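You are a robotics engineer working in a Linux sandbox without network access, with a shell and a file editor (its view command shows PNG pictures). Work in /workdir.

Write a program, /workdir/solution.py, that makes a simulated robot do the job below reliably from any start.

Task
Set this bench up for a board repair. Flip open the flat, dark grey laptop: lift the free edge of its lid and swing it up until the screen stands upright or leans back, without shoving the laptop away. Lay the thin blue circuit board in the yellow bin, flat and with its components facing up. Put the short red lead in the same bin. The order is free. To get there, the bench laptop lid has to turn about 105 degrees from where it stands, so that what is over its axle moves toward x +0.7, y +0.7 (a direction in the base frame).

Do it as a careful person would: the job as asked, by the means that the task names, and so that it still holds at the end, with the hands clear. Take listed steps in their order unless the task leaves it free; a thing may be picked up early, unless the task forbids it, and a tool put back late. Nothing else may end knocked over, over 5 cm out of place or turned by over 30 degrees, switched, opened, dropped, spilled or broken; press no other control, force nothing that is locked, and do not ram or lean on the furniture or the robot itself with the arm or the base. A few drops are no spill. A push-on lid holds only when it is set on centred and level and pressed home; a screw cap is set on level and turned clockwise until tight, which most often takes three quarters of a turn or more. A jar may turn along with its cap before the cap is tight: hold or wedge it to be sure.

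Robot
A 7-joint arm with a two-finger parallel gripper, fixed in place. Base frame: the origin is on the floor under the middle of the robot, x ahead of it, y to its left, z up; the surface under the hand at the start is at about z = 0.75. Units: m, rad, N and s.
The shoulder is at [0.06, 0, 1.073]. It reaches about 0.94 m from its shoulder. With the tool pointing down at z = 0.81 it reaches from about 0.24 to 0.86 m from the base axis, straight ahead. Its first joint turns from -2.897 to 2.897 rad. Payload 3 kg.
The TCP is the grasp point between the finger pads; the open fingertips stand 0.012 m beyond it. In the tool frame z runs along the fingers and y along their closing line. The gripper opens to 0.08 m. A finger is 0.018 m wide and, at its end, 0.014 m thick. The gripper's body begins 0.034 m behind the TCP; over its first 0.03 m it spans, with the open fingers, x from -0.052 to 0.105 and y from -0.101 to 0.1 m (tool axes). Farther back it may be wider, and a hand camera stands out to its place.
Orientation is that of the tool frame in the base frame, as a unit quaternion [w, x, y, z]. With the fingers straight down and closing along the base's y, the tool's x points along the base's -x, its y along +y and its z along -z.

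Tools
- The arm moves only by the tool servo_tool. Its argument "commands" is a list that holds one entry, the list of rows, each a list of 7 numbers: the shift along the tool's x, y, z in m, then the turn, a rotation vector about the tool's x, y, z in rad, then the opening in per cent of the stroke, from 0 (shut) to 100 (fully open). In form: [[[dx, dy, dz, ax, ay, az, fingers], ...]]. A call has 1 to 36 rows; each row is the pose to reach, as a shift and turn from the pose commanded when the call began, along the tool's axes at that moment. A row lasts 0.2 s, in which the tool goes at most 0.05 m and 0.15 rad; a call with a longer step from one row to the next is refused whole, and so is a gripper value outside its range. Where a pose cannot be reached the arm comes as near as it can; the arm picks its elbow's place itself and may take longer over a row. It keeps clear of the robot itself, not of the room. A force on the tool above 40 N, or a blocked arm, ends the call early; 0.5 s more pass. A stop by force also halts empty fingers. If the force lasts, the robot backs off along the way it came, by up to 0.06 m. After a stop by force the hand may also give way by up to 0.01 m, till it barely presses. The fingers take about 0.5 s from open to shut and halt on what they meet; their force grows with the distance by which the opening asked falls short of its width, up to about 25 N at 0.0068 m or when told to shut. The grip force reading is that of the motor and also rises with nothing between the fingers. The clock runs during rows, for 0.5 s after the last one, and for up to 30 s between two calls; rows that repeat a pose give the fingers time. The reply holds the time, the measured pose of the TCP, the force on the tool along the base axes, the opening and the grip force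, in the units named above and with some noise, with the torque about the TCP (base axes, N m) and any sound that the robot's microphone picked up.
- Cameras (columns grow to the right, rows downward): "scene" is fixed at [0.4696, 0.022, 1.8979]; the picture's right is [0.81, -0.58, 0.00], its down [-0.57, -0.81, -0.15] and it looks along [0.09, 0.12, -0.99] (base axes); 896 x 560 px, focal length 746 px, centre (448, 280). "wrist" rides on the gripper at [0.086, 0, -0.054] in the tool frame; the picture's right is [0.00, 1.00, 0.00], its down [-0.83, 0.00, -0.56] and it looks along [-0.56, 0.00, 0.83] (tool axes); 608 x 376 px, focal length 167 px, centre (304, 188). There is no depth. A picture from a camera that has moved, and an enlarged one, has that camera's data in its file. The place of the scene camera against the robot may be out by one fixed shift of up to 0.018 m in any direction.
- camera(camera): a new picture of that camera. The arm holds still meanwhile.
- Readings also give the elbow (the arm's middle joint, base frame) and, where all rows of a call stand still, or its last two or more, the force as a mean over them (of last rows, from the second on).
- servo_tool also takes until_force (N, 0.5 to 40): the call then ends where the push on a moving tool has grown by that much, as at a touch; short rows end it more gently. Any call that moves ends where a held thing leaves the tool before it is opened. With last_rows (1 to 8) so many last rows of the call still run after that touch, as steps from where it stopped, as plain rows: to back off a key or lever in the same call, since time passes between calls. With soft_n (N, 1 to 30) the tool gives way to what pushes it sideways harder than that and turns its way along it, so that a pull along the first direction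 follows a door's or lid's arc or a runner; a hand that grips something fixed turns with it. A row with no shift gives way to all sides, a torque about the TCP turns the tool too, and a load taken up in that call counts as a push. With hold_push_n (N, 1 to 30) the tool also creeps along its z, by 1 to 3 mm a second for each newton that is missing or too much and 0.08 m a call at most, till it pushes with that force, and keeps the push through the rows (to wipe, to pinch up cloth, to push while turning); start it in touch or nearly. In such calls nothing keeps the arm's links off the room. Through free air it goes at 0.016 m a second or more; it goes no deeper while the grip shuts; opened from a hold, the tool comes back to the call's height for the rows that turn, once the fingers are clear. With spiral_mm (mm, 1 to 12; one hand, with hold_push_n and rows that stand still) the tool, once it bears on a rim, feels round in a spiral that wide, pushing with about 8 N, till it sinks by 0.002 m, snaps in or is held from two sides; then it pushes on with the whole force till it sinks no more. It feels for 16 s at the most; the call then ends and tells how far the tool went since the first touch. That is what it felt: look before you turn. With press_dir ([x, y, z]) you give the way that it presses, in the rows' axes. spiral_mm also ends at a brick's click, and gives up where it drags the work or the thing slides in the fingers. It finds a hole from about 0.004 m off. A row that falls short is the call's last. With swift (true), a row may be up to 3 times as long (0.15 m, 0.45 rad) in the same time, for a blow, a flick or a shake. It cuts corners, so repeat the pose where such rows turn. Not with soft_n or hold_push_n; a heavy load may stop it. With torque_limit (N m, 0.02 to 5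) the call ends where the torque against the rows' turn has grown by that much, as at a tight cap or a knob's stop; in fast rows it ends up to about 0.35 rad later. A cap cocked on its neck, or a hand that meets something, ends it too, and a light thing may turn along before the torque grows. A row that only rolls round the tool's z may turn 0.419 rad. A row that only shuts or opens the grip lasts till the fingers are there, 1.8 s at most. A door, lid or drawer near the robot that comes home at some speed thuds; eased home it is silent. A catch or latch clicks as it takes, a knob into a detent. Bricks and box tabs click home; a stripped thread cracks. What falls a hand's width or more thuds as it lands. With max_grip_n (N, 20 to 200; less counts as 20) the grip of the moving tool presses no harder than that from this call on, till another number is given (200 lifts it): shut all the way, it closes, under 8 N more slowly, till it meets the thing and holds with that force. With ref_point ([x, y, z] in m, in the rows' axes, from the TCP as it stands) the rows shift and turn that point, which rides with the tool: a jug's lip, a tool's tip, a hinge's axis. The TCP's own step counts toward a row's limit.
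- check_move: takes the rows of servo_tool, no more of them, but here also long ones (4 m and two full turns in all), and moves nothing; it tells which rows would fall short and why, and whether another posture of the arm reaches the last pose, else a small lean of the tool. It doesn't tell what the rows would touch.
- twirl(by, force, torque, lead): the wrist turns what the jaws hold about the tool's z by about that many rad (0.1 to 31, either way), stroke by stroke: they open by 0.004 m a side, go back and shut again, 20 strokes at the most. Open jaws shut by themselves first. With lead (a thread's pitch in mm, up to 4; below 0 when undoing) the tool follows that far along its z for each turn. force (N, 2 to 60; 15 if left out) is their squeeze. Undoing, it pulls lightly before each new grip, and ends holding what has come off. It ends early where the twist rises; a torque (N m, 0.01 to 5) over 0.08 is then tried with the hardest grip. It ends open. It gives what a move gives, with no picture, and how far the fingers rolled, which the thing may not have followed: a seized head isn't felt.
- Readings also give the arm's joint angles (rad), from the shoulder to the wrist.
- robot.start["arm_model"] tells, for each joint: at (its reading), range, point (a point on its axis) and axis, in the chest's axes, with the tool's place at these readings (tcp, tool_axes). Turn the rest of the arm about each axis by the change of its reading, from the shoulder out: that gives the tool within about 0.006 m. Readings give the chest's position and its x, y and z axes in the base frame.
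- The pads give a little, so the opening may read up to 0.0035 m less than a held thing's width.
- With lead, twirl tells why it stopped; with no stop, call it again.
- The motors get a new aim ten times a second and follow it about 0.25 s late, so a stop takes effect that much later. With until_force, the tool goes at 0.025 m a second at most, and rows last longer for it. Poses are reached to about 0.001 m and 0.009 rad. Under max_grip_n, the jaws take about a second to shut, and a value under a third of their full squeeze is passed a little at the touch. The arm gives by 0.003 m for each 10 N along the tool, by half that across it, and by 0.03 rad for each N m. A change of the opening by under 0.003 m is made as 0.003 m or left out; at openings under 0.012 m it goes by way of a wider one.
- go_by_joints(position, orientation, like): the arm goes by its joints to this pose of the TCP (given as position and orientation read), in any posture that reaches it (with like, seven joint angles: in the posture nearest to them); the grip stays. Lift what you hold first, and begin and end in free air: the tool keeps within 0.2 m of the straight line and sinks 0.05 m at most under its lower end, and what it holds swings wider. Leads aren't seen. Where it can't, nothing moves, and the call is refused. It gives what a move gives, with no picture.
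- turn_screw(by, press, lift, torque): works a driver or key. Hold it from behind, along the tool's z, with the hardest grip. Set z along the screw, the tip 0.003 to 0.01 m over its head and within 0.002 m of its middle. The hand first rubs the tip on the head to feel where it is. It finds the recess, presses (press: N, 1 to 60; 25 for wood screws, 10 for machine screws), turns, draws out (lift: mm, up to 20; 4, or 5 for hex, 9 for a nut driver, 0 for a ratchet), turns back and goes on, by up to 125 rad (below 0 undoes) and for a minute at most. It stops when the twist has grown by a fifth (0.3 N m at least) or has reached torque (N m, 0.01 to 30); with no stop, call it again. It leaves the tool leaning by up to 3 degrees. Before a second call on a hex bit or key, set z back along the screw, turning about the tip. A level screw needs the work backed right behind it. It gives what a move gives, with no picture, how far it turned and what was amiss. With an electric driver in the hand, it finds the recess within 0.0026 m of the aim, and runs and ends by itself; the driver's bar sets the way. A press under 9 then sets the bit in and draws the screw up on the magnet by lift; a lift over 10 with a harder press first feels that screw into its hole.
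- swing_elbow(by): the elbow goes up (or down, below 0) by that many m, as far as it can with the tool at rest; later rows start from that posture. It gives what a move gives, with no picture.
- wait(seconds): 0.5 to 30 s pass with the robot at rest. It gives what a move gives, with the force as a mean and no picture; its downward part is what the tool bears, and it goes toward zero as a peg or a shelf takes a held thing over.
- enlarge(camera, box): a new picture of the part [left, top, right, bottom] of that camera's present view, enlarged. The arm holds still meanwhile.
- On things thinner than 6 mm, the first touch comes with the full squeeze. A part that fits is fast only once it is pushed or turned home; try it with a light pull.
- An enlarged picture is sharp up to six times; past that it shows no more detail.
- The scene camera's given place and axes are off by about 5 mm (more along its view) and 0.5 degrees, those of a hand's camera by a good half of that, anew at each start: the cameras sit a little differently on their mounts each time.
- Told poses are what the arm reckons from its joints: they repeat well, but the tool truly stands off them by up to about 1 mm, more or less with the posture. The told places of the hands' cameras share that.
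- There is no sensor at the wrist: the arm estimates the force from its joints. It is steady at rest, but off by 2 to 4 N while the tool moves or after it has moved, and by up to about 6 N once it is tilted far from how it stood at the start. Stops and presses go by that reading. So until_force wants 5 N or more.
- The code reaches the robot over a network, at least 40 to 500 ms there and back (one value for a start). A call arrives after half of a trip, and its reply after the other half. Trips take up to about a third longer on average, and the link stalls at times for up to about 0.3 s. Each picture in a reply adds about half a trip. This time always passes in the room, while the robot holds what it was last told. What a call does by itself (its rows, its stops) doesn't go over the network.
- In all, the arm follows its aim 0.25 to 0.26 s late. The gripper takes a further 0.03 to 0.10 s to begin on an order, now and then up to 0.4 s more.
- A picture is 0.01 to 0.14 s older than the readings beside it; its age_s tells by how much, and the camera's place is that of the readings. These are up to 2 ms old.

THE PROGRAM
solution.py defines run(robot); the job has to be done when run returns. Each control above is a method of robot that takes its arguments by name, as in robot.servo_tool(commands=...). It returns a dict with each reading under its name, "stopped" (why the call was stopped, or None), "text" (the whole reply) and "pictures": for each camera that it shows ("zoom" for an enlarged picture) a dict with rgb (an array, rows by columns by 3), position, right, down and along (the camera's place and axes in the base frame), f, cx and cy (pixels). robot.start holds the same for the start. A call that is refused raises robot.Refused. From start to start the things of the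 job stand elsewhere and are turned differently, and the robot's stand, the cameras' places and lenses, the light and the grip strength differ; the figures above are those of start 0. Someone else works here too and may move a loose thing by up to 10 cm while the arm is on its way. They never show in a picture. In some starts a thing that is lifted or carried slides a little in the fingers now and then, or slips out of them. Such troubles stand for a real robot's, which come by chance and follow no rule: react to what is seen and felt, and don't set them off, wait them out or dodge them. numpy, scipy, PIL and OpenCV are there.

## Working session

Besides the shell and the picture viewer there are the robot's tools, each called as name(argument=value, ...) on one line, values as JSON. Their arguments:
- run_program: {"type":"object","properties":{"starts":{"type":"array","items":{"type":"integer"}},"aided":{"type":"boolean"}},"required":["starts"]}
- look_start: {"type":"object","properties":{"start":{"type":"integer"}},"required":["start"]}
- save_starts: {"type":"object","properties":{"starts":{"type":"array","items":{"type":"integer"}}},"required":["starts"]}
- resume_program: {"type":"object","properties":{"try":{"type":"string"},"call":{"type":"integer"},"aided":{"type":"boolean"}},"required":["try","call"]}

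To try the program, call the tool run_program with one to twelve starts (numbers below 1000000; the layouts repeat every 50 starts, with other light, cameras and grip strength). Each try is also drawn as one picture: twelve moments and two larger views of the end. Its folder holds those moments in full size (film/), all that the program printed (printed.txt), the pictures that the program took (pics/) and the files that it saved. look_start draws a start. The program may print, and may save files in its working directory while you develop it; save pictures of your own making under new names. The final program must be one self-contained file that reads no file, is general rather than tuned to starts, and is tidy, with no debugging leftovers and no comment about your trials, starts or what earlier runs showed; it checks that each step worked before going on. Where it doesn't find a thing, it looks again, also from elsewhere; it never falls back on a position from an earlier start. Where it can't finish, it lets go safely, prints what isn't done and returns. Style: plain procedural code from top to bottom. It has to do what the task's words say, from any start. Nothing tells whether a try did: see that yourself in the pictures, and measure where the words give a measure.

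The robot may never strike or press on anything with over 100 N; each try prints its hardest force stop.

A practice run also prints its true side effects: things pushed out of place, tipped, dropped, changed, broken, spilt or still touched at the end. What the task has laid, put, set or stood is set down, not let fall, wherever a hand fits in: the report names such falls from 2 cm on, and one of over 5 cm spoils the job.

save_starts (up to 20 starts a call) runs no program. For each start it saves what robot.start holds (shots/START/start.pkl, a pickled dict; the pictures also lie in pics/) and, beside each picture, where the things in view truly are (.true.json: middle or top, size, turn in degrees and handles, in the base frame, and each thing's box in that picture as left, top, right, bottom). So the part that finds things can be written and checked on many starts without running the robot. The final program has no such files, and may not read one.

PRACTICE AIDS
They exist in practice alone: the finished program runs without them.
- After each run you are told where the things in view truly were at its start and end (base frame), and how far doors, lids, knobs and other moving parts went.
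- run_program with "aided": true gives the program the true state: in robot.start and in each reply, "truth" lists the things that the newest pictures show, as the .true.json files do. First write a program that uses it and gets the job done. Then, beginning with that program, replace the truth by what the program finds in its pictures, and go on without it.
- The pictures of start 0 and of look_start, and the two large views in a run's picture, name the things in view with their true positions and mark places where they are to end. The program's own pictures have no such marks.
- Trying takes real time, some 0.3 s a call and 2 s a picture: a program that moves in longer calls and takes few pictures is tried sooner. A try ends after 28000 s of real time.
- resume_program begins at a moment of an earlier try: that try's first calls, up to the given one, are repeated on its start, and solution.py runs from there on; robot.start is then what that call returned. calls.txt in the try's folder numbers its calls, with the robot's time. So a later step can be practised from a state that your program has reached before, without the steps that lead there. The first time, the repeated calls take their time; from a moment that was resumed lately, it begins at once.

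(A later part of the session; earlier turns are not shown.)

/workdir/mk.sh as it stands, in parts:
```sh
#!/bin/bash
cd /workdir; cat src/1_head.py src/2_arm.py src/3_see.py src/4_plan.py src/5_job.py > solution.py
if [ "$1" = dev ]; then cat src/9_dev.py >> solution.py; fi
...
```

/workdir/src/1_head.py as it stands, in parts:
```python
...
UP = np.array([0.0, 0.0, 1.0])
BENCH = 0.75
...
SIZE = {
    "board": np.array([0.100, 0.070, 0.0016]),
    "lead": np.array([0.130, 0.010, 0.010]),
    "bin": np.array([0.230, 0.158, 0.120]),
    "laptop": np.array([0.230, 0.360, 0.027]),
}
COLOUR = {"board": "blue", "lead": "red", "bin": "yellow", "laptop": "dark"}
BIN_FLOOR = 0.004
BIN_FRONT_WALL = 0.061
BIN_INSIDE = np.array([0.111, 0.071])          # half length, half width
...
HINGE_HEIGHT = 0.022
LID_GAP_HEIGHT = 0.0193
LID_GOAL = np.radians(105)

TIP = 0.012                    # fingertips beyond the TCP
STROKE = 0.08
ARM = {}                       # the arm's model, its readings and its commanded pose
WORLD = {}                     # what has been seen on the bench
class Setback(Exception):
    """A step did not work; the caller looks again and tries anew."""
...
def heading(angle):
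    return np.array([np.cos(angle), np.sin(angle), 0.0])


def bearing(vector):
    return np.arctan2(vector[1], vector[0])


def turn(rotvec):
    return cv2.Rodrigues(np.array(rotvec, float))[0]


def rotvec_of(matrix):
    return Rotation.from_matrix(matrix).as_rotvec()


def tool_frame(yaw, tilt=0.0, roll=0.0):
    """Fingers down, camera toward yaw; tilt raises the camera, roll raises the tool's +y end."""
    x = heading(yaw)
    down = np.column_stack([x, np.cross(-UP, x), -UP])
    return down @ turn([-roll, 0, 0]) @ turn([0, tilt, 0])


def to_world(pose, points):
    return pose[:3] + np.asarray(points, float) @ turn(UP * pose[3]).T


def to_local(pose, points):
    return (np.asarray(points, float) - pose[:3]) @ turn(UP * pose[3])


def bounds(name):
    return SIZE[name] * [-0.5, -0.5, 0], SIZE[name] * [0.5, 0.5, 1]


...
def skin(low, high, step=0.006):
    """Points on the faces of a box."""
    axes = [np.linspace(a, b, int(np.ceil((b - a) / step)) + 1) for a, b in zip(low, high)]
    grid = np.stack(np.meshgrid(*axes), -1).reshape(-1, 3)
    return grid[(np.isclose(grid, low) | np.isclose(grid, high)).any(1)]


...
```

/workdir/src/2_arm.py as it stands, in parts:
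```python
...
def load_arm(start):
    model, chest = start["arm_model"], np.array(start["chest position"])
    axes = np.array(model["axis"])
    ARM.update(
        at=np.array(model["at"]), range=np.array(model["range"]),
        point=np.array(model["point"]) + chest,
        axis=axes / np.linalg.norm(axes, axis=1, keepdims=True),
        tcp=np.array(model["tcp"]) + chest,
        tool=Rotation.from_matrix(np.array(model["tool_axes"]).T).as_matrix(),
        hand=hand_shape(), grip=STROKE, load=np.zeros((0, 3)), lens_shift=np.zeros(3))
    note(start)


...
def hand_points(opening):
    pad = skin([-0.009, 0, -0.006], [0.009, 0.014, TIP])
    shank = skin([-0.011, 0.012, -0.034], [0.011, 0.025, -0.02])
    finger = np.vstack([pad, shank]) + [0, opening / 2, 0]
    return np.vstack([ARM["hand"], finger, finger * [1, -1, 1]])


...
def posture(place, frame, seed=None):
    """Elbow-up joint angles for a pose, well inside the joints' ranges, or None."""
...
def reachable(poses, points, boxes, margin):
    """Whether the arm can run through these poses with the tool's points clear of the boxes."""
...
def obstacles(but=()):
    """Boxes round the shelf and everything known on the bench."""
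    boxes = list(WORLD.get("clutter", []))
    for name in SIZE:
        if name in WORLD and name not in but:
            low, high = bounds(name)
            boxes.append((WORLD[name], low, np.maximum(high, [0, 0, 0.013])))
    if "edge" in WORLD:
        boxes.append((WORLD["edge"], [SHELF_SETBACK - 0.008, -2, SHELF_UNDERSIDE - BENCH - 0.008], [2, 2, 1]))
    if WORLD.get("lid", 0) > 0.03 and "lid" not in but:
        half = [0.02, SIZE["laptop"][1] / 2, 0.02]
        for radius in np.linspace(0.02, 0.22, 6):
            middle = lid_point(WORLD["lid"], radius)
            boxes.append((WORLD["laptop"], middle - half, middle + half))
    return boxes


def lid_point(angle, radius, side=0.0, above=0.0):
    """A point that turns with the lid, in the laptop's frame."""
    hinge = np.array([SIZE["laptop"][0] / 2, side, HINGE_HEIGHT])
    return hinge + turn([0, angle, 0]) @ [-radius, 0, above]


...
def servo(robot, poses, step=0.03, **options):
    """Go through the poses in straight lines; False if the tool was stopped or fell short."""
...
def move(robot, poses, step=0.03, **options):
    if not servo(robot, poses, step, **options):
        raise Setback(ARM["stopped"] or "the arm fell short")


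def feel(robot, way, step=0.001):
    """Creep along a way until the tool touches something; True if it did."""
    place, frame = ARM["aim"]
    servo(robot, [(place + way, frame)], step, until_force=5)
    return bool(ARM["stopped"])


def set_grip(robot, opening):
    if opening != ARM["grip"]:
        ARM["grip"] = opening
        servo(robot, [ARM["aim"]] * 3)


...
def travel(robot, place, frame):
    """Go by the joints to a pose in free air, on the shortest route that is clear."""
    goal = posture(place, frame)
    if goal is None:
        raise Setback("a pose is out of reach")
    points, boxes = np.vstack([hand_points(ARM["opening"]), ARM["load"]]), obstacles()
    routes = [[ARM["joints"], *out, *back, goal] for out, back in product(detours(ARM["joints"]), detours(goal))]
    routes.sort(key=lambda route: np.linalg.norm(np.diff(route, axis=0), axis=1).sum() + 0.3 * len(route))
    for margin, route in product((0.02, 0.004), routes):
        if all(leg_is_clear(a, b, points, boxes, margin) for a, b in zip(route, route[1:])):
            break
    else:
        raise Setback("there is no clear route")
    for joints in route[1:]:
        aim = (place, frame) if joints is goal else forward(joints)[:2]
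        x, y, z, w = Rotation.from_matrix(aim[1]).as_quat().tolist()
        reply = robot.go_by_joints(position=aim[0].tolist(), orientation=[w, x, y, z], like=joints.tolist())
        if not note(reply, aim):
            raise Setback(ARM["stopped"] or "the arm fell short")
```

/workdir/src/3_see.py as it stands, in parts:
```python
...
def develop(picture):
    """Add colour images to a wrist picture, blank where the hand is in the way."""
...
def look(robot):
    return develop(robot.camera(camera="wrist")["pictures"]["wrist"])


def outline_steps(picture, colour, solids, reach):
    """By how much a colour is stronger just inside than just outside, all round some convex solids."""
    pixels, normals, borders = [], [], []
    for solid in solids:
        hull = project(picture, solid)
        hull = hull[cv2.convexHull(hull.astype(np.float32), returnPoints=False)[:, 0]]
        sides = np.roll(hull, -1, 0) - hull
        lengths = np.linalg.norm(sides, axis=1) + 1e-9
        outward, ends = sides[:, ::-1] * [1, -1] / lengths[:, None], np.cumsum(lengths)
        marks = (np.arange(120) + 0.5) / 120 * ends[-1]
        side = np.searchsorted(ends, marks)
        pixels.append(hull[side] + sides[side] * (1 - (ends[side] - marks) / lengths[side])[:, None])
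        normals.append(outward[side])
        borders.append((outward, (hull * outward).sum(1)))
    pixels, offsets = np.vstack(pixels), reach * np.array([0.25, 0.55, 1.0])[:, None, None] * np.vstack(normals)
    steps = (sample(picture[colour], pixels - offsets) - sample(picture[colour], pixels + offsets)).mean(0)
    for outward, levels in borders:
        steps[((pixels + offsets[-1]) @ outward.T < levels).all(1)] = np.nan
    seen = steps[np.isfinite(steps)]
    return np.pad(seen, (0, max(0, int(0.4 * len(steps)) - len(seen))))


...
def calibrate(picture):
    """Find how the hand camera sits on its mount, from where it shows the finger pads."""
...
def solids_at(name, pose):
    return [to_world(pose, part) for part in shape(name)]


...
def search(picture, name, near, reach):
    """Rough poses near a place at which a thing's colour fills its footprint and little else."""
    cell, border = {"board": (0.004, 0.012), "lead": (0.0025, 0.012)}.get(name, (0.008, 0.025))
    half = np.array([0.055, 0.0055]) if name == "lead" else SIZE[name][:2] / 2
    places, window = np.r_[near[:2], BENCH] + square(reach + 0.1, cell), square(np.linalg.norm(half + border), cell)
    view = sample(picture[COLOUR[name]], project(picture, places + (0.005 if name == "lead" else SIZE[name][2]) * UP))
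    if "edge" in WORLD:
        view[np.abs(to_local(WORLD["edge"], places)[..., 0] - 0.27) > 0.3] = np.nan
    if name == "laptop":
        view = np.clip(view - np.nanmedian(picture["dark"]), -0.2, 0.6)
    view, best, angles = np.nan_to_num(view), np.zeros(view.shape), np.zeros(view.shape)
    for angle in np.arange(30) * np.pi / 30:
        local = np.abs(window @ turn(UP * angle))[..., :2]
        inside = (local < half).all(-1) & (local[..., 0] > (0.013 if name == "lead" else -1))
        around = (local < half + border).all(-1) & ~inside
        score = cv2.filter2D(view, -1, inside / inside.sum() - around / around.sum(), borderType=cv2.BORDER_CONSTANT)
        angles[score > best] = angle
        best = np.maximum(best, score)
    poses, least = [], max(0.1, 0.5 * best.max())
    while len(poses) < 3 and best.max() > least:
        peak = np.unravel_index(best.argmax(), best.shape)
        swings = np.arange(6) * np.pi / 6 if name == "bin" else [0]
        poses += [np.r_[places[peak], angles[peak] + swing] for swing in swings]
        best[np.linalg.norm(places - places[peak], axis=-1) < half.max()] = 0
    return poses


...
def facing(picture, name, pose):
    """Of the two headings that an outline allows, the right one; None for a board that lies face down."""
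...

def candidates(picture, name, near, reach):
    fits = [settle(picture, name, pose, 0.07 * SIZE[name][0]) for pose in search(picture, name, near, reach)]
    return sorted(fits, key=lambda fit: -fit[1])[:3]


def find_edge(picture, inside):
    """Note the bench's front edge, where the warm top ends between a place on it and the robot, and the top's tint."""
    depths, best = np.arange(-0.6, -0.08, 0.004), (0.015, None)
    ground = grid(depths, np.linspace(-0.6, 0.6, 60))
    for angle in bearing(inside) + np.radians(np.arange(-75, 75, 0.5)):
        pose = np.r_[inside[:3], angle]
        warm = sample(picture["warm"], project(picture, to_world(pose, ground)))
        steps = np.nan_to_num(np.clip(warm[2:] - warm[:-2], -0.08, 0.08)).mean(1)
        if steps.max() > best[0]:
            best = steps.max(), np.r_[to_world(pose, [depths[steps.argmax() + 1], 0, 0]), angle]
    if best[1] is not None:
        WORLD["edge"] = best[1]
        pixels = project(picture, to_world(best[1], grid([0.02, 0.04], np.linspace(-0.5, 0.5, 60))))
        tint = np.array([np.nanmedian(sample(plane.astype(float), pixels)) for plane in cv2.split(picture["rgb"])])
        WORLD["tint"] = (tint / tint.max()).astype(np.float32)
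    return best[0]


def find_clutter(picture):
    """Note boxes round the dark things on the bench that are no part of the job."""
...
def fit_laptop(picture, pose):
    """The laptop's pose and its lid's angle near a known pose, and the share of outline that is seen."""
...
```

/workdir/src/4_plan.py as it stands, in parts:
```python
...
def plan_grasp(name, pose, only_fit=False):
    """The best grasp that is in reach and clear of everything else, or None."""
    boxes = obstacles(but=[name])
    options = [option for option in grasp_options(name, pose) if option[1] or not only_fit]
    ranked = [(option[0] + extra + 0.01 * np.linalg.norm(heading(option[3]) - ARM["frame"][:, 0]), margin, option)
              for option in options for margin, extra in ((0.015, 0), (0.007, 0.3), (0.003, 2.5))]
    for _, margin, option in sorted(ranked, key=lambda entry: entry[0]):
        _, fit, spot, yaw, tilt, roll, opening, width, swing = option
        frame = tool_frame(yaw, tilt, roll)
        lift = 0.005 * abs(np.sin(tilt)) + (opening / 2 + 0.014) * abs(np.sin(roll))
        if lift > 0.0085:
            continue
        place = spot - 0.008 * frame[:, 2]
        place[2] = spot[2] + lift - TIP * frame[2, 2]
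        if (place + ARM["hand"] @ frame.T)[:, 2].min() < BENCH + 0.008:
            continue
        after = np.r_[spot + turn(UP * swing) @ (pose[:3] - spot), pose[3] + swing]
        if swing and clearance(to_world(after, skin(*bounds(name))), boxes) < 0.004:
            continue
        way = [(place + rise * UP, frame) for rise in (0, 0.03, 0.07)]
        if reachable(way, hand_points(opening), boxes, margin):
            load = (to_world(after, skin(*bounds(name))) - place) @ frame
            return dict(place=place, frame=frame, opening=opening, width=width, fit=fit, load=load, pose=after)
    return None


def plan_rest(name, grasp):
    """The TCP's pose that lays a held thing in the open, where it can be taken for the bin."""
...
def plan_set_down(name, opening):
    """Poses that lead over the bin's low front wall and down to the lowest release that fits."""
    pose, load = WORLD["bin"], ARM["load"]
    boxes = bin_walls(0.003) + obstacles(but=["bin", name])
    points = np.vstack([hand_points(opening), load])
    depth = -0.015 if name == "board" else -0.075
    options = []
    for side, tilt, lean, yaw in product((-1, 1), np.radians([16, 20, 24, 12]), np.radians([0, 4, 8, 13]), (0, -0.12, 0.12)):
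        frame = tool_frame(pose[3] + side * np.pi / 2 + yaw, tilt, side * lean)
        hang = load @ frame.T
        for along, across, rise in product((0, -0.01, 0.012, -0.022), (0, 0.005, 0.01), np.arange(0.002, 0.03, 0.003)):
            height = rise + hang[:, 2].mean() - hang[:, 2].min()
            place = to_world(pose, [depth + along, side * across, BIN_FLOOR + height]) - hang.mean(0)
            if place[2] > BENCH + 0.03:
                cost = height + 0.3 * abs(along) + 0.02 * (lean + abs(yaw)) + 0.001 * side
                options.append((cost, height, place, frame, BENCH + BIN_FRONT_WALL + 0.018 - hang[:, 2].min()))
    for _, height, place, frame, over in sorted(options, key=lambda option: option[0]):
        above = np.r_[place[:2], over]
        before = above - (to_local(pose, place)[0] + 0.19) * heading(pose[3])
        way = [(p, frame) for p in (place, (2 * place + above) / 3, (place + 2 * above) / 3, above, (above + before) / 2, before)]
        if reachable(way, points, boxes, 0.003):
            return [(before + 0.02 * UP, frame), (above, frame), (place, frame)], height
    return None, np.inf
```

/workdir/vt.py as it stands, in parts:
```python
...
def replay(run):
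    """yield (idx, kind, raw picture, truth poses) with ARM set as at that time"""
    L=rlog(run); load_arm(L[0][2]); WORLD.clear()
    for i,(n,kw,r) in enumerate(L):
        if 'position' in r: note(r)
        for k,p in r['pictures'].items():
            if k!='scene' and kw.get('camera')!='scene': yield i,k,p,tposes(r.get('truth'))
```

```bash
cd /workdir && python3 - <<'EOF'
s=open('src/3_see.py').read()
s=s.replace('''    for outward, levels in borders:
        steps[((pixels + offsets[-1]) @ outward.T < levels).all(1)] = np.nan
    seen = steps[np.isfinite(steps)]
    return np.pad(seen, (0, max(0, int(0.4 * len(steps)) - len(seen))))
''','''    steps = steps[~np.any([((pixels + offsets[-1]) @ outward.T < levels).all(1) for outward, levels in borders], 0)]
    seen = steps[np.isfinite(steps)]
    return np.pad(seen, (0, max(1, int(0.75 * len(steps)) - len(seen))))       # a quarter may be hidden
''')
s=s.replace('''    while len(poses) < 3 and best.max() > least:
        peak = np.unravel_index(best.argmax(), best.shape)
        swings = np.arange(6) * np.pi / 6 if name == "bin" else [0]
''','''    swings = np.arange(6) * np.pi / 6 if name == "bin" else [0]
    while len(poses) < 3 * len(swings) and best.max() > least:
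        peak = np.unravel_index(best.argmax(), best.shape)
''')
s=s.replace("< half.max()] = 0","< 0.5 * half.max()] = 0")
a=s.index('def candidates'); b=s.index('def find_edge')
s=s[:a]+'''def in_bin(pose):
    return "bin" in WORLD and (np.abs(to_local(WORLD["bin"], pose[:3])[:2]) < BIN_INSIDE).all()


def locate(picture, name, near, reach):
    """Note a thing's pose if the picture shows it near a place; True if it does."""
    fits = []
    for pose in search(picture, name, near, reach) + ([WORLD[name]] if name in WORLD else []):
        level = BENCH + BIN_FLOOR * (name in SMALL_THINGS and in_bin(pose))
        fits.append(settle(picture, name, np.r_[pose[:2], level, pose[3]], 0.07 * SIZE[name][0]))
    pose, share = max(fits, key=lambda fit: fit[1], default=(None, 0))
    if share > LEAST_MATCH[name]:
        pose = facing(picture, name, pose)
        if pose is not None:
            WORLD[name] = pose
            return True
    return False


'''+s[b:]
s=s.replace("    return best[0]\n","")
open('src/3_see.py','w').write(s)
h=open('src/1_head.py').read()
h=h.replace('BIN_FLOOR = 0.004','LEAST_MATCH = {"board": 0.45, "lead": 0.72, "bin": 0.8, "laptop": 0.75}      # share of the outline\nSMALL_THINGS = ("board", "lead")\nBIN_FLOOR = 0.004')
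h=h.replace('LID_GOAL = np.radians(105)','LID_GOAL = np.radians(105)\nHOOK_RADIUS = 0.214            # from the hinge to where the finger lifts the lid')
open('src/1_head.py','w').write(h)

p=open('src/4_plan.py').read()
p=p.replace('''            load = (to_world(after, skin(*bounds(name))) - place) @ frame
            return dict(place=place, frame=frame, opening=opening, width=width, fit=fit, load=load, pose=after)
''','''            load = (to_world(after, skin(*bounds(name))) - place) @ frame
            parts = [(part - place) @ frame for part in solids_at(name, after)]
            return dict(name=name, place=place, frame=frame, opening=opening, width=width, fit=fit,
                        pose=after, load=load, parts=parts, on_bench=spot[2] == pose[2])
''')
p=p.replace('depth = -0.015 if name == "board" else -0.075','depth = -0.008 if name == "board" else -0.069')
p=p.replace('np.radians([16, 20, 24, 12])','np.radians([12, 14, 16, 18, 20, 24])')
p=p.rstrip()+'''


def hook_pose(stance, angle, overlap, drop=0.0):
    """The TCP's pose that has the lower finger under a front corner of the lid, reaching in from the side."""
    side, roll, lean = stance
    pitch = np.interp(angle, np.radians([0, 12, 40, 100]), [0, np.radians(12), 0, -lean])
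    roll = np.interp(angle, np.radians([12, 60]), [np.radians(43), roll])
    frame = turn([0, pitch, 0]) @ tool_frame(np.pi, 0, -side * roll)
    finger = (skin([-0.009, 0, -0.018], [0.009, 0.014, 0], 0.001) * [1, side, 1]) @ frame.T
    normal = turn([0, angle, 0]) @ UP
    bulge = (finger[side * finger[:, 1] <= max(overlap, 0) + 1e-6] @ normal).max()
    corner = lid_point(angle, HOOK_RADIUS, side * (SIZE["laptop"][1] / 2 - overlap), -0.001 - bulge - drop)
    laptop = WORLD["laptop"]
    return to_world(laptop, corner - frame @ [0, side * STROKE / 2, TIP]), turn(UP * laptop[3]) @ frame


def plan_stance(start):
    """A side of the laptop, and a roll and a lean of the hand, with which the lid can be swung all the way."""
    boxes, points = obstacles(but=["laptop", "lid"]), hand_points(STROKE)
    for margin, side, roll, lean in product((0.02, 0.005), (-1, 1), np.radians([50, 40, 60]), np.radians([10, 20, 0, 30, 40, 50])):
        way = [hook_pose((side, roll, lean), angle, 0.013) for angle in np.linspace(max(start, 0.15), LID_GOAL, 12)]
        if reachable(way, points, boxes, margin):
            return side, roll, lean
    raise Setback("the lid's corners are out of reach")
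'''
open('src/4_plan.py','w').write('\n\n'+p.lstrip())
EOF
cat > src/5_job.py <<'EOF'


# ---------------------------------------------------------------- looking round

def look_at(robot, target, height):
    """Take a picture from as nearly over a place as the arm and the shelf allow."""
    edge, boxes = WORLD["edge"], obstacles()
    points = np.vstack([hand_points(ARM["opening"]), ARM["load"]])
    depth, side, _ = to_local(edge, target[:3])
    home, frame = to_local(edge, ARM["point"][0])[1], tool_frame(edge[3] + np.pi)
    places = [to_world(edge, [max(depth - back, 0.1), home + share * (side - home), height])
              for back, share in product((0.06, 0.1, 0.16, 0.3), np.linspace(1, 0, 11))]
    for place in sorted(places, key=lambda place: np.linalg.norm(place - target[:3])):
        if reachable([(place, frame)], points, boxes, 0.025):
            travel(robot, place, frame)
            return look(robot)
    raise Setback("there is no place to look from")


def along_bench(*sides):
    """Places on the bench at these distances to the left of the bin."""
    middle = to_local(WORLD["edge"], WORLD["bin"][:3])[1]
    return [to_world(WORLD["edge"], [0.2, middle + side, 0]) for side in sides]


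def survey(robot):
    """Find the bench's edge, the bin, the laptop and what else is in the way."""
    picture, shoulder = robot.start["pictures"]["wrist"], ARM["point"][0]
    calibrate(picture)
    picture = develop(picture)
    ahead, height = bearing(ARM["place"] - shoulder), ARM["place"][2]
    for swing in (0, -0.6, 0.6, -1.2, 1.2, None):
        if locate(picture, "bin", ARM["place"], 0.9):
            find_edge(picture, WORLD["bin"])
        if "edge" in WORLD:
            break
        if swing is None:
            raise Setback("the bench with the yellow bin is not in sight")
        place = np.r_[(shoulder + 0.42 * heading(ahead + swing))[:2], height]
        travel(robot, place, tool_frame(ahead + swing + np.pi))
        picture = look(robot)
    picture = look_at(robot, along_bench(0)[0], 0.3)
    locate(picture, "bin", WORLD["bin"], 0.15)
    find_edge(picture, WORLD["bin"])
    for name in ("laptop", *SMALL_THINGS):
        locate(picture, name, WORLD["bin"], 0.6)
    find_clutter(picture)


def find(robot, name):
    """Look for a small thing where it was last, then in the bin and along the bench."""
    last = [WORLD.pop(name)] if name in WORLD else []
    for target in last + [WORLD["bin"], *along_bench(-0.25, 0, -0.5, 0.3, 0.6)]:
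        picture = look_at(robot, target, 0.22)
        if abs(to_local(WORLD["bin"], ARM["place"])[1]) < 0.2:
            locate(picture, "bin", WORLD["bin"], 0.12)
        if locate(picture, name, target, 0.35):
            return
    raise Setback(f"the {name} is not in sight")


# ---------------------------------------------------------------- the board and the lead

def gap_between(pose, other):
    """How far the ends of a small thing lie from each other in two poses."""
    return np.linalg.norm(pose[:2] - other[:2]) + 0.05 * abs(np.sin(pose[3] - other[3]))


def holding():
    return ARM["held"] is not None and ARM["opening"] > 0.002


def let_go(robot, opening):
    ARM.update(held=None, load=np.zeros((0, 3)))
    set_grip(robot, opening)


def hover_over(robot, name):
    """Bring the open fingers just over a thing, planning anew until it is seen where it was planned."""
    for _ in range(5):
        planned = WORLD[name]
        grasp = plan_grasp(name, planned)
        if grasp is None:
            raise Setback(f"the hand doesn't get at the {name}")
        set_grip(robot, grasp["opening"])
        travel(robot, grasp["place"] + 0.07 * UP, grasp["frame"])
        if not locate(look(robot), name, planned, 0.12):
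            raise Setback(f"the {name} is no longer there")
        if gap_between(planned, WORLD[name]) < 0.002:
            move(robot, [(grasp["place"] + 0.02 * UP, grasp["frame"])], 0.02)
            pose, share = settle(look(robot), name, planned, 0.004)
            if share > 0.45 and gap_between(planned, pose) < 0.005:
                return grasp
            move(robot, [(grasp["place"] + 0.07 * UP, grasp["frame"])])
    raise Setback(f"the {name} is not seen to lie still")


def pick_up(robot, name):
    grasp = hover_over(robot, name)
    place, frame = grasp["place"], grasp["frame"]
    if grasp["on_bench"]:
        move(robot, [(place + 0.005 * UP, frame)], 0.005, until_force=8)
        feel(robot, -0.009 * UP)
        place = ARM["aim"][0] + (-0.0003 if name == "board" else 0.0005) * UP
    move(robot, [(place, frame)], 0.005)
    set_grip(robot, 0)
    if abs(ARM["opening"] - grasp["width"]) > 0.0045:
        let_go(robot, grasp["opening"])
        raise Setback(f"the fingers missed the {name}")
    ARM.update(held=grasp, load=grasp["load"])
    move(robot, [(grasp["place"] + 0.07 * UP, frame)], 0.012)
    check_hold(look(robot))


def check_hold(picture):
    """Follow any slide or droop of the held thing in the fingers; returns how far it has moved."""
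    held = ARM["held"]
    if not holding():
        raise Setback(f"the {held['name']} slipped out")
    if not held["fit"]:
        return 0
    pinch = np.array([0, 0, TIP - SIZE[held["name"]][2] / 2])
    along = (held["load"].mean(0) - pinch) / np.linalg.norm(held["load"].mean(0) - pinch)

    def shifted(points, change):
        return pinch + (points + change[0] * along - pinch) @ turn([0, change[1], 0]).T

    def solids_of(change):
        return [ARM["place"] + shifted(part, change) @ ARM["frame"].T for part in held["parts"]]

    fits = [fit_outline(picture, COLOUR[held["name"]], solids_of, np.array(guess), [0.005, 0.12])
            for guess in product((0.0, -0.012, 0.012), (0.0, 0.35, 0.8))]
    change, share = max(fits, key=lambda fit: fit[1] - 2 * abs(fit[0][0]) - 0.1 * abs(fit[0][1]))
    if share < 0.4:
        held["fit"] = False
        return np.inf
    before, ARM["load"] = ARM["load"], shifted(held["load"], change)
    return np.linalg.norm(ARM["load"] - before, axis=1).max()


def lay_on_bench(robot):
    """Put the held thing down in the open, to take it better."""
    held = ARM["held"]
    place, frame, rest = plan_rest(held["name"], held)
    travel(robot, place + 0.07 * UP, frame)
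    move(robot, [(place + 0.005 * UP, frame)], 0.015)
    feel(robot, -0.006 * UP)
    let_go(robot, held["opening"])
    WORLD[held["name"]] = rest
    move(robot, [(place + 0.07 * UP, frame)], 0.02)


def lay_in_bin(robot):
    """Carry the held thing over the bin's low wall and release it at the floor; False if it isn't held for that."""
    held = ARM["held"]
    name, opening = held["name"], min(STROKE, ARM["opening"] + 0.01)
    for _ in range(5):
        way, height = plan_set_down(name, opening) if held["fit"] else (None, 0)
        if way is None:
            return False
        before, above, low = way
        travel(robot, *before)
        picture = look(robot)
        slid = check_hold(picture)
        pose, share = settle(picture, "bin", WORLD["bin"], 0.006)
        if share < 0.1 or gap_between(pose, WORLD["bin"]) > 0.008:
            known = WORLD["bin"]
            locate(look_at(robot, known, 0.22), "bin", known, 0.15)
            if gap_between(known, WORLD["bin"]) > 0.003:
                continue
            travel(robot, *before)
        if slid < 0.003:
            break
    else:
        return False
    move(robot, [above], 0.02)
    if not servo(robot, [low], 0.005, until_force=7) and np.linalg.norm(ARM["place"] - low[0]) > 0.008:
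        raise Setback(ARM["stopped"] or "the arm fell short in the bin")
    let_go(robot, opening)
    del WORLD[name]
    move(robot, [above], 0.015)
    move(robot, [before])
    return True


def back_off(robot):
    """After a setback, rise clear of whatever the hand is near."""
    if ARM["held"] is not None and not holding():
        WORLD[ARM["held"]["name"]] = np.r_[ARM["place"][:2], BENCH, 0]
        ARM.update(held=None, load=np.zeros((0, 3)))
    rise = BENCH + (0.15 if in_bin(ARM["place"]) else 0.09) - ARM["place"][2]
    if rise > 0:
        servo(robot, [(ARM["aim"][0] + rise * UP, ARM["aim"][1])], 0.015)


def stow(robot, name):
    """One round of work on the board or the lead; True once it is seen lying in the bin."""
    if not holding():
        set_grip(robot, STROKE)
        find(robot, name)
        if in_bin(WORLD[name]):
            return True
        pick_up(robot, name)
    if not lay_in_bin(robot):
        lay_on_bench(robot)
    return False


# ---------------------------------------------------------------- the laptop

def measure_laptop(robot):
    """Note the laptop's pose and its lid's angle."""
    for target in along_bench(0.3, 0.6, -0.3):
        if "laptop" not in WORLD:
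            locate(look_at(robot, target, 0.3), "laptop", target, 0.4)
    if "laptop" not in WORLD:
        raise Setback("the laptop is not in sight")
    for side in (-0.25, 0, 0.25):
        picture = look_at(robot, to_world(WORLD["laptop"], [-0.02, side, 0]), 0.3)
        pose, angle, share = fit_laptop(picture, WORLD["laptop"])
        if angle > 0.03 and share > LEAST_MATCH["laptop"]:
            WORLD.update(laptop=pose, lid=angle)
            return
        if locate(picture, "laptop", WORLD["laptop"], 0.15):
            WORLD["lid"] = 0
            return
    raise Setback("the laptop's lid can't be made out")


def pry_lid(robot, stance):
    """Wedge a fingertip into the crack under the lid and lift the lid a little."""
    WORLD["pries"] = WORLD.get("pries", 0) + 1
    below = HINGE_HEIGHT - 0.001 - LID_GAP_HEIGHT
    place, frame = hook_pose(stance, 0, -0.008, below)
    inward = -stance[0] * heading(WORLD["laptop"][3] + np.pi / 2)
    travel(robot, place + 0.06 * UP, frame)
    if gap_between(settle(look(robot), "laptop", WORLD["laptop"], 0.01)[0], WORLD["laptop"]) > 0.007:
        raise Setback("the laptop is not where it was")
    move(robot, [(place - 0.005 * UP, frame)], 0.015)
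    feel(robot, -0.009 * UP)
    error = np.clip(ARM["place"][2] - place[2] + 0.0095, -0.002, 0.002) + (0.001, 0, -0.001)[WORLD["pries"] % 3]
    move(robot, [(place + error * UP, frame)] * 2)
    if not feel(robot, 0.016 * inward, 0.0006):
        raise Setback("the finger didn't meet the laptop")
    offset = ARM["aim"][0] + 0.0008 * inward - place
    way = [hook_pose(stance, angle, -0.008, below) for angle in np.radians([0, 0.3, 0.8, 1.6, 3, 4.5, 6, 7.5, 9, 10])]
    WORLD["lid"] = np.radians(10)
    move(robot, [(p + offset, f) for p, f in way])
    place, frame = ARM["aim"]
    move(robot, [(place - 0.003 * UP, frame), (place - 0.03 * inward, frame), (place - 0.04 * inward + 0.05 * UP, frame)], 0.02)


def swing_lid(robot, stance):
    """Put a finger well under the raised lid and swing the lid up and back."""
    start = WORLD["lid"]
    overlap = np.clip((HOOK_RADIUS * start - 0.006) / 2, 0.002, 0.013)
    travel(robot, *hook_pose(stance, start, -0.045, -0.005))
    move(robot, [hook_pose(stance, start, -0.01, 0.004 + overlap)], 0.02)
    move(robot, [hook_pose(stance, start, overlap, 0.004)], 0.004, until_force=7)
    goal = LID_GOAL if overlap > 0.007 else np.radians(14)
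    WORLD["lid"] = goal
    angles = np.linspace(start, goal, int((goal - start) / 0.045) + 2)
    move(robot, [hook_pose(stance, angle, overlap) for angle in angles])
    move(robot, [hook_pose(stance, goal, overlap, 0.012), hook_pose(stance, goal, -0.03, 0.04)], 0.015)


def open_laptop(robot):
    """One round of work on the lid; True once it is seen to lean back."""
    set_grip(robot, STROKE)
    measure_laptop(robot)
    if WORLD["lid"] > LID_GOAL - np.radians(7):
        return True
    stance = plan_stance(WORLD["lid"])
    if WORLD["lid"] < 0.03:
        pry_lid(robot, stance)
    else:
        swing_lid(robot, stance)
    return False


# ---------------------------------------------------------------- the job

def persist(robot, rounds, step, *arguments):
    """Repeat a step until it reports that its result stands."""
    for _ in range(rounds):
        try:
            if step(robot, *arguments):
                return True
        except (Setback, robot.Refused) as trouble:
            print(f"Setback: {trouble}")
            back_off(robot)
    return False


def run(robot):
    WORLD.clear()
    load_arm(robot.start)
    survey(robot)
    for name in SMALL_THINGS:
        if not persist(robot, 10, stow, name):
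            print(f"Not done: the {name} is not seen lying in the bin.")
    if not persist(robot, 8, open_laptop):
        print("Not done: the laptop is not open.")
EOF
python3 - <<'EOF'
a=open('/workdir/src/2_arm.py').read()
a=a.replace("grip=STROKE, load=","grip=STROKE, held=None, load=")
a=a.replace('''        if name in WORLD and name not in but:''','''        if name in WORLD and name not in but and not (ARM["held"] and ARM["held"]["name"] == name):''')
a=a.replace('''    goal = posture(place, frame)
    if goal is None:
        raise Setback("a pose is out of reach")
''','''    if np.linalg.norm(place - ARM["place"]) < 0.015 and np.linalg.norm(rotvec_of(frame.T @ ARM["frame"])) < 0.1:
        return move(robot, [(place, frame)])
    goal = posture(place, frame)
    if goal is None:
        raise Setback("a pose is out of reach")
''')
open('/workdir/src/2_arm.py','w').write(a.rstrip()+'\n\n')
d=open('/workdir/src/9_dev.py').read()
d+='''
_NAMES={'motor driver board':'board','red spliced lead':'lead','yellow parts bin 901':'bin','bench laptop lid':'laptop'}
def _T():
    W={}
    for t in SPY.truth or []:
        n=_NAMES.get(t['name'])
        if n in('board','lead'): W[n]=np.r_[t['centre'][:2],t['foot_top_z'][0],np.radians(t['yaw'])]; W[n+'_raw']=t
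        if n=='bin': W[n]=np.r_[t['top'][:2],BENCH,np.radians(t['yaw']+90)]
        if n=='laptop':
            a=bearing(t['axis'])-np.pi/2; W[n]=np.r_[(np.array(t['pivot'])-0.115*heading(a))[:2],BENCH,a]; W['lid']=np.radians(t['now'])
    return W
def _say(*a): print('   #',*a,file=SPY.f,flush=True)
def _err(n,a):
    b=_T().get(n)
    if b is None: return 'pose %s'%a
    l=to_local(b,a[:3]); return 'err %.1f %.1f %.1f'%(l[0]*1000,l[1]*1000,(np.degrees(a[3]-b[3])+90)%180-90)
def _wrap(name,show):
    f=globals()[name]
    def g(*a,**k):
        del _fits[:]; t=time.process_time(); r=f(*a,**k); s=show(r,*a,**k)
        if s: _say(name,s,'(%.1fs)'%(time.process_time()-t))
        return r
    globals()[name]=g
_fits=[]; _fo=fit_outline
def fit_outline(*a):
    r=_fo(*a); _fits.append(r); return r
_se=settle
def settle(p,n,pose,doubt):
    import sys
    r=_se(p,n,pose,doubt)
    if sys._getframe(1).f_code.co_name!='locate': _say('settle',n,_err(n,r[0]),'share %.2f gap %.1f'%(r[1],1000*gap_between(pose,r[0])))
    return r
_wrap('locate',lambda r,p,n,*a: f"{n} {r} {_err(n,WORLD[n]) if r else ''} share {max([f[1] for f in _fits],default=0):.2f} z={ARM['place'][2]-BENCH:.2f}")
_wrap('fit_laptop',lambda r,*a: f"{_err('laptop',r[0])} lid {np.degrees(r[1]):.1f}/{np.degrees(_T().get('lid',np.nan)):.1f} share {r[2]:.2f}")
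def _hold(r,p):
    t=_T().get(ARM['held']['name']+'_raw'); b=max(_fits,key=lambda fit: fit[1] - 2 * abs(fit[0][0]) - 0.1 * abs(fit[0][1]),default=None)
    return f"moved {r:.4f} fit {b} load centre {ARM['load'].mean(0)} true {t and (t['centre']-ARM['place'])@ARM['frame']} tilt {t and t['tilt']}"
_wrap('check_hold',_hold)
_wrap('plan_grasp',lambda r,n,p,only_fit=False: not only_fit and f"{n} {r and {k:r[k] for k in ('place','opening','fit')}} {r and r['frame'][:,2]}")
_wrap('plan_set_down',lambda r,*a: f"h={r[1]:.4f} {r[0] and to_local(WORLD['bin'],r[0][2][0])} {r[0] and r[0][2][1][:,2]@turn(UP*WORLD['bin'][3])}")
_wrap('plan_stance',lambda r,*a: f"{r[0]} {np.degrees(r[1:])}")
_wrap('calibrate',lambda r,*a: f"{ARM['lens_shift']} {max(f[1] for f in _fits):.2f}")
_wrap('find_clutter',lambda r,*a: f"edge {WORLD['edge']} {[(l[:2],h[:2]) for _,l,h in WORLD['clutter']]}")
'''
open('/workdir/src/9_dev.py','w').write(d)
EOF
./mk.sh dev
```

```text
(no output)
```

run_program(starts=[0,1,2], aided=true)

```text
start 0: the program ran to its end; ended at 407 s after 221 calls; force stops 0; side effects: none; picture: runs/009_start0/film.png
truly, at the start (base frame, m): bench laptop lid middle [0.362, 0.373, 0.774], turned to -0.0 degrees (shut 0.0, open 125.0); motor driver board middle [0.498, 0.096, 0.756], turned 65.0 degrees; yellow parts bin 901 top [0.68, 0.281, 0.754], turned -37.0 degrees; red spliced lead middle [0.938, -0.014, 0.755], turned -139.0 degrees; bench laptop middle [0.362, 0.373, 0.759], turned -45.0 degrees; yellow parts bin middle [0.68, 0.281, 0.81], turned -37.0 degrees
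truly, at the end (base frame, m): bench laptop lid middle [0.362, 0.375, 0.793], turned to 9.5 degrees (shut 0.0, open 125.0); motor driver board middle [0.677, 0.276, 0.76], turned 142.0 degrees; yellow parts bin 901 top [0.68, 0.281, 0.754], turned -37.0 degrees; red spliced lead middle [0.949, -0.029, 0.755], turned -108.0 degrees; bench laptop middle [0.361, 0.374, 0.759], turned -45.0 degrees; yellow parts bin middle [0.68, 0.281, 0.81], turned -37.0 degrees
truly, parts that move: bench laptop lid turns from 0 (shut) to 125 (open) degrees: -0 at the start, -0 to 10.5 on the way, 9.5 at the end
Setback: the fingers missed the lead
Setback: the fingers missed the lead
Setback: the fingers missed the lead
Setback: the fingers missed the lead
Setback: the fingers missed the lead
Setback: the fingers missed the lead
Setback: the fingers missed the lead
Setback: the fingers missed the lead
Setback: the hand doesn't get at the lead
Setback: the hand doesn't get at the lead
Not done: the lead is not seen lying in the bin.
Not done: the laptop is not open.

start 1: the program ran to its end; ended at 372 s after 199 calls; force stops 0; side effects: splice was dropped, not set down; red spliced lead was let fall 10 cm into its place; picture: runs/009_start1/film.png
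truly, at the start (base frame, m): bench laptop lid middle [0.38, 0.356, 0.774], turned to -0.0 degrees (shut 0.0, open 125.0); motor driver board middle [0.758, -0.041, 0.756], turned 38.0 degrees; yellow parts bin 901 top [0.698, 0.264, 0.754], turned -37.0 degrees; red spliced lead middle [0.87, -0.234, 0.755], turned 103.0 degrees; bench laptop middle [0.38, 0.356, 0.759], turned -45.0 degrees; yellow parts bin middle [0.698, 0.264, 0.81], turned -37.0 degrees
truly, at the end (base frame, m): bench laptop lid middle [0.38, 0.357, 0.793], turned to 9.6 degrees (shut 0.0, open 125.0); motor driver board middle [0.699, 0.257, 0.76], turned 143.0 degrees; yellow parts bin 901 top [0.697, 0.264, 0.754], turned -37.0 degrees; red spliced lead middle [0.653, 0.216, 0.759], turned 139.0 degrees; bench laptop middle [0.378, 0.356, 0.759], turned -45.0 degrees; yellow parts bin middle [0.697, 0.264, 0.81], turned -37.0 degrees
truly, parts that move: bench laptop lid turns from 0 (shut) to 125 (open) degrees: -0 at the start, -0 to 10.7 on the way, 9.6 at the end
Not done: the laptop is not open.

start 2: the program ran to its end; ended at 767 s after 289 calls; force stops 0; side effects: splice was dropped, not set down; red spliced lead was let fall 7 cm into its place; picture: runs/009_start2/film.png
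truly, at the start (base frame, m): bench laptop lid middle [0.624, 0.04, 0.774], turned to -0.0 degrees (shut 0.0, open 125.0); motor driver board middle [0.45, -0.375, 0.756], turned -6.0 degrees; yellow parts bin 901 top [0.784, -0.25, 0.754], turned -82.0 degrees; red spliced lead middle [0.75, -0.522, 0.755], turned -107.0 degrees
truly, at the end (base frame, m): bench laptop lid middle [0.625, 0.041, 0.793], turned to 9.7 degrees (shut 0.0, open 125.0); motor driver board middle [0.487, -0.458, 0.756], turned -7.0 degrees; yellow parts bin 901 top [0.784, -0.25, 0.754], turned -82.0 degrees; red spliced lead middle [0.781, -0.511, 0.755], turned -67.0 degrees; bench laptop middle [0.623, 0.041, 0.759], turned -90.0 degrees; yellow parts bin middle [0.784, -0.25, 0.81], turned -82.0 degrees
truly, parts that move: bench laptop lid turns from 0 (shut) to 125 (open) degrees: -0 at the start, -0 to 10.8 on the way, 9.7 at the end
Not done: the board is not seen lying in the bin.
Setback: it found no way there; nothing moved
Setback: it found no way there; nothing moved
Setback: it found no way there; nothing moved
Setback: it found no way there; nothing moved
Setback: it found no way there; nothing moved
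Setback: it found no way there; nothing moved
Setback: it found no way there; nothing moved
Setback: it found no way there; nothing moved
Setback: it found no way there; nothing moved
Setback: it found no way there; nothing moved
Not done: the lead is not seen lying in the bin.
Not done: the laptop is not open.
```

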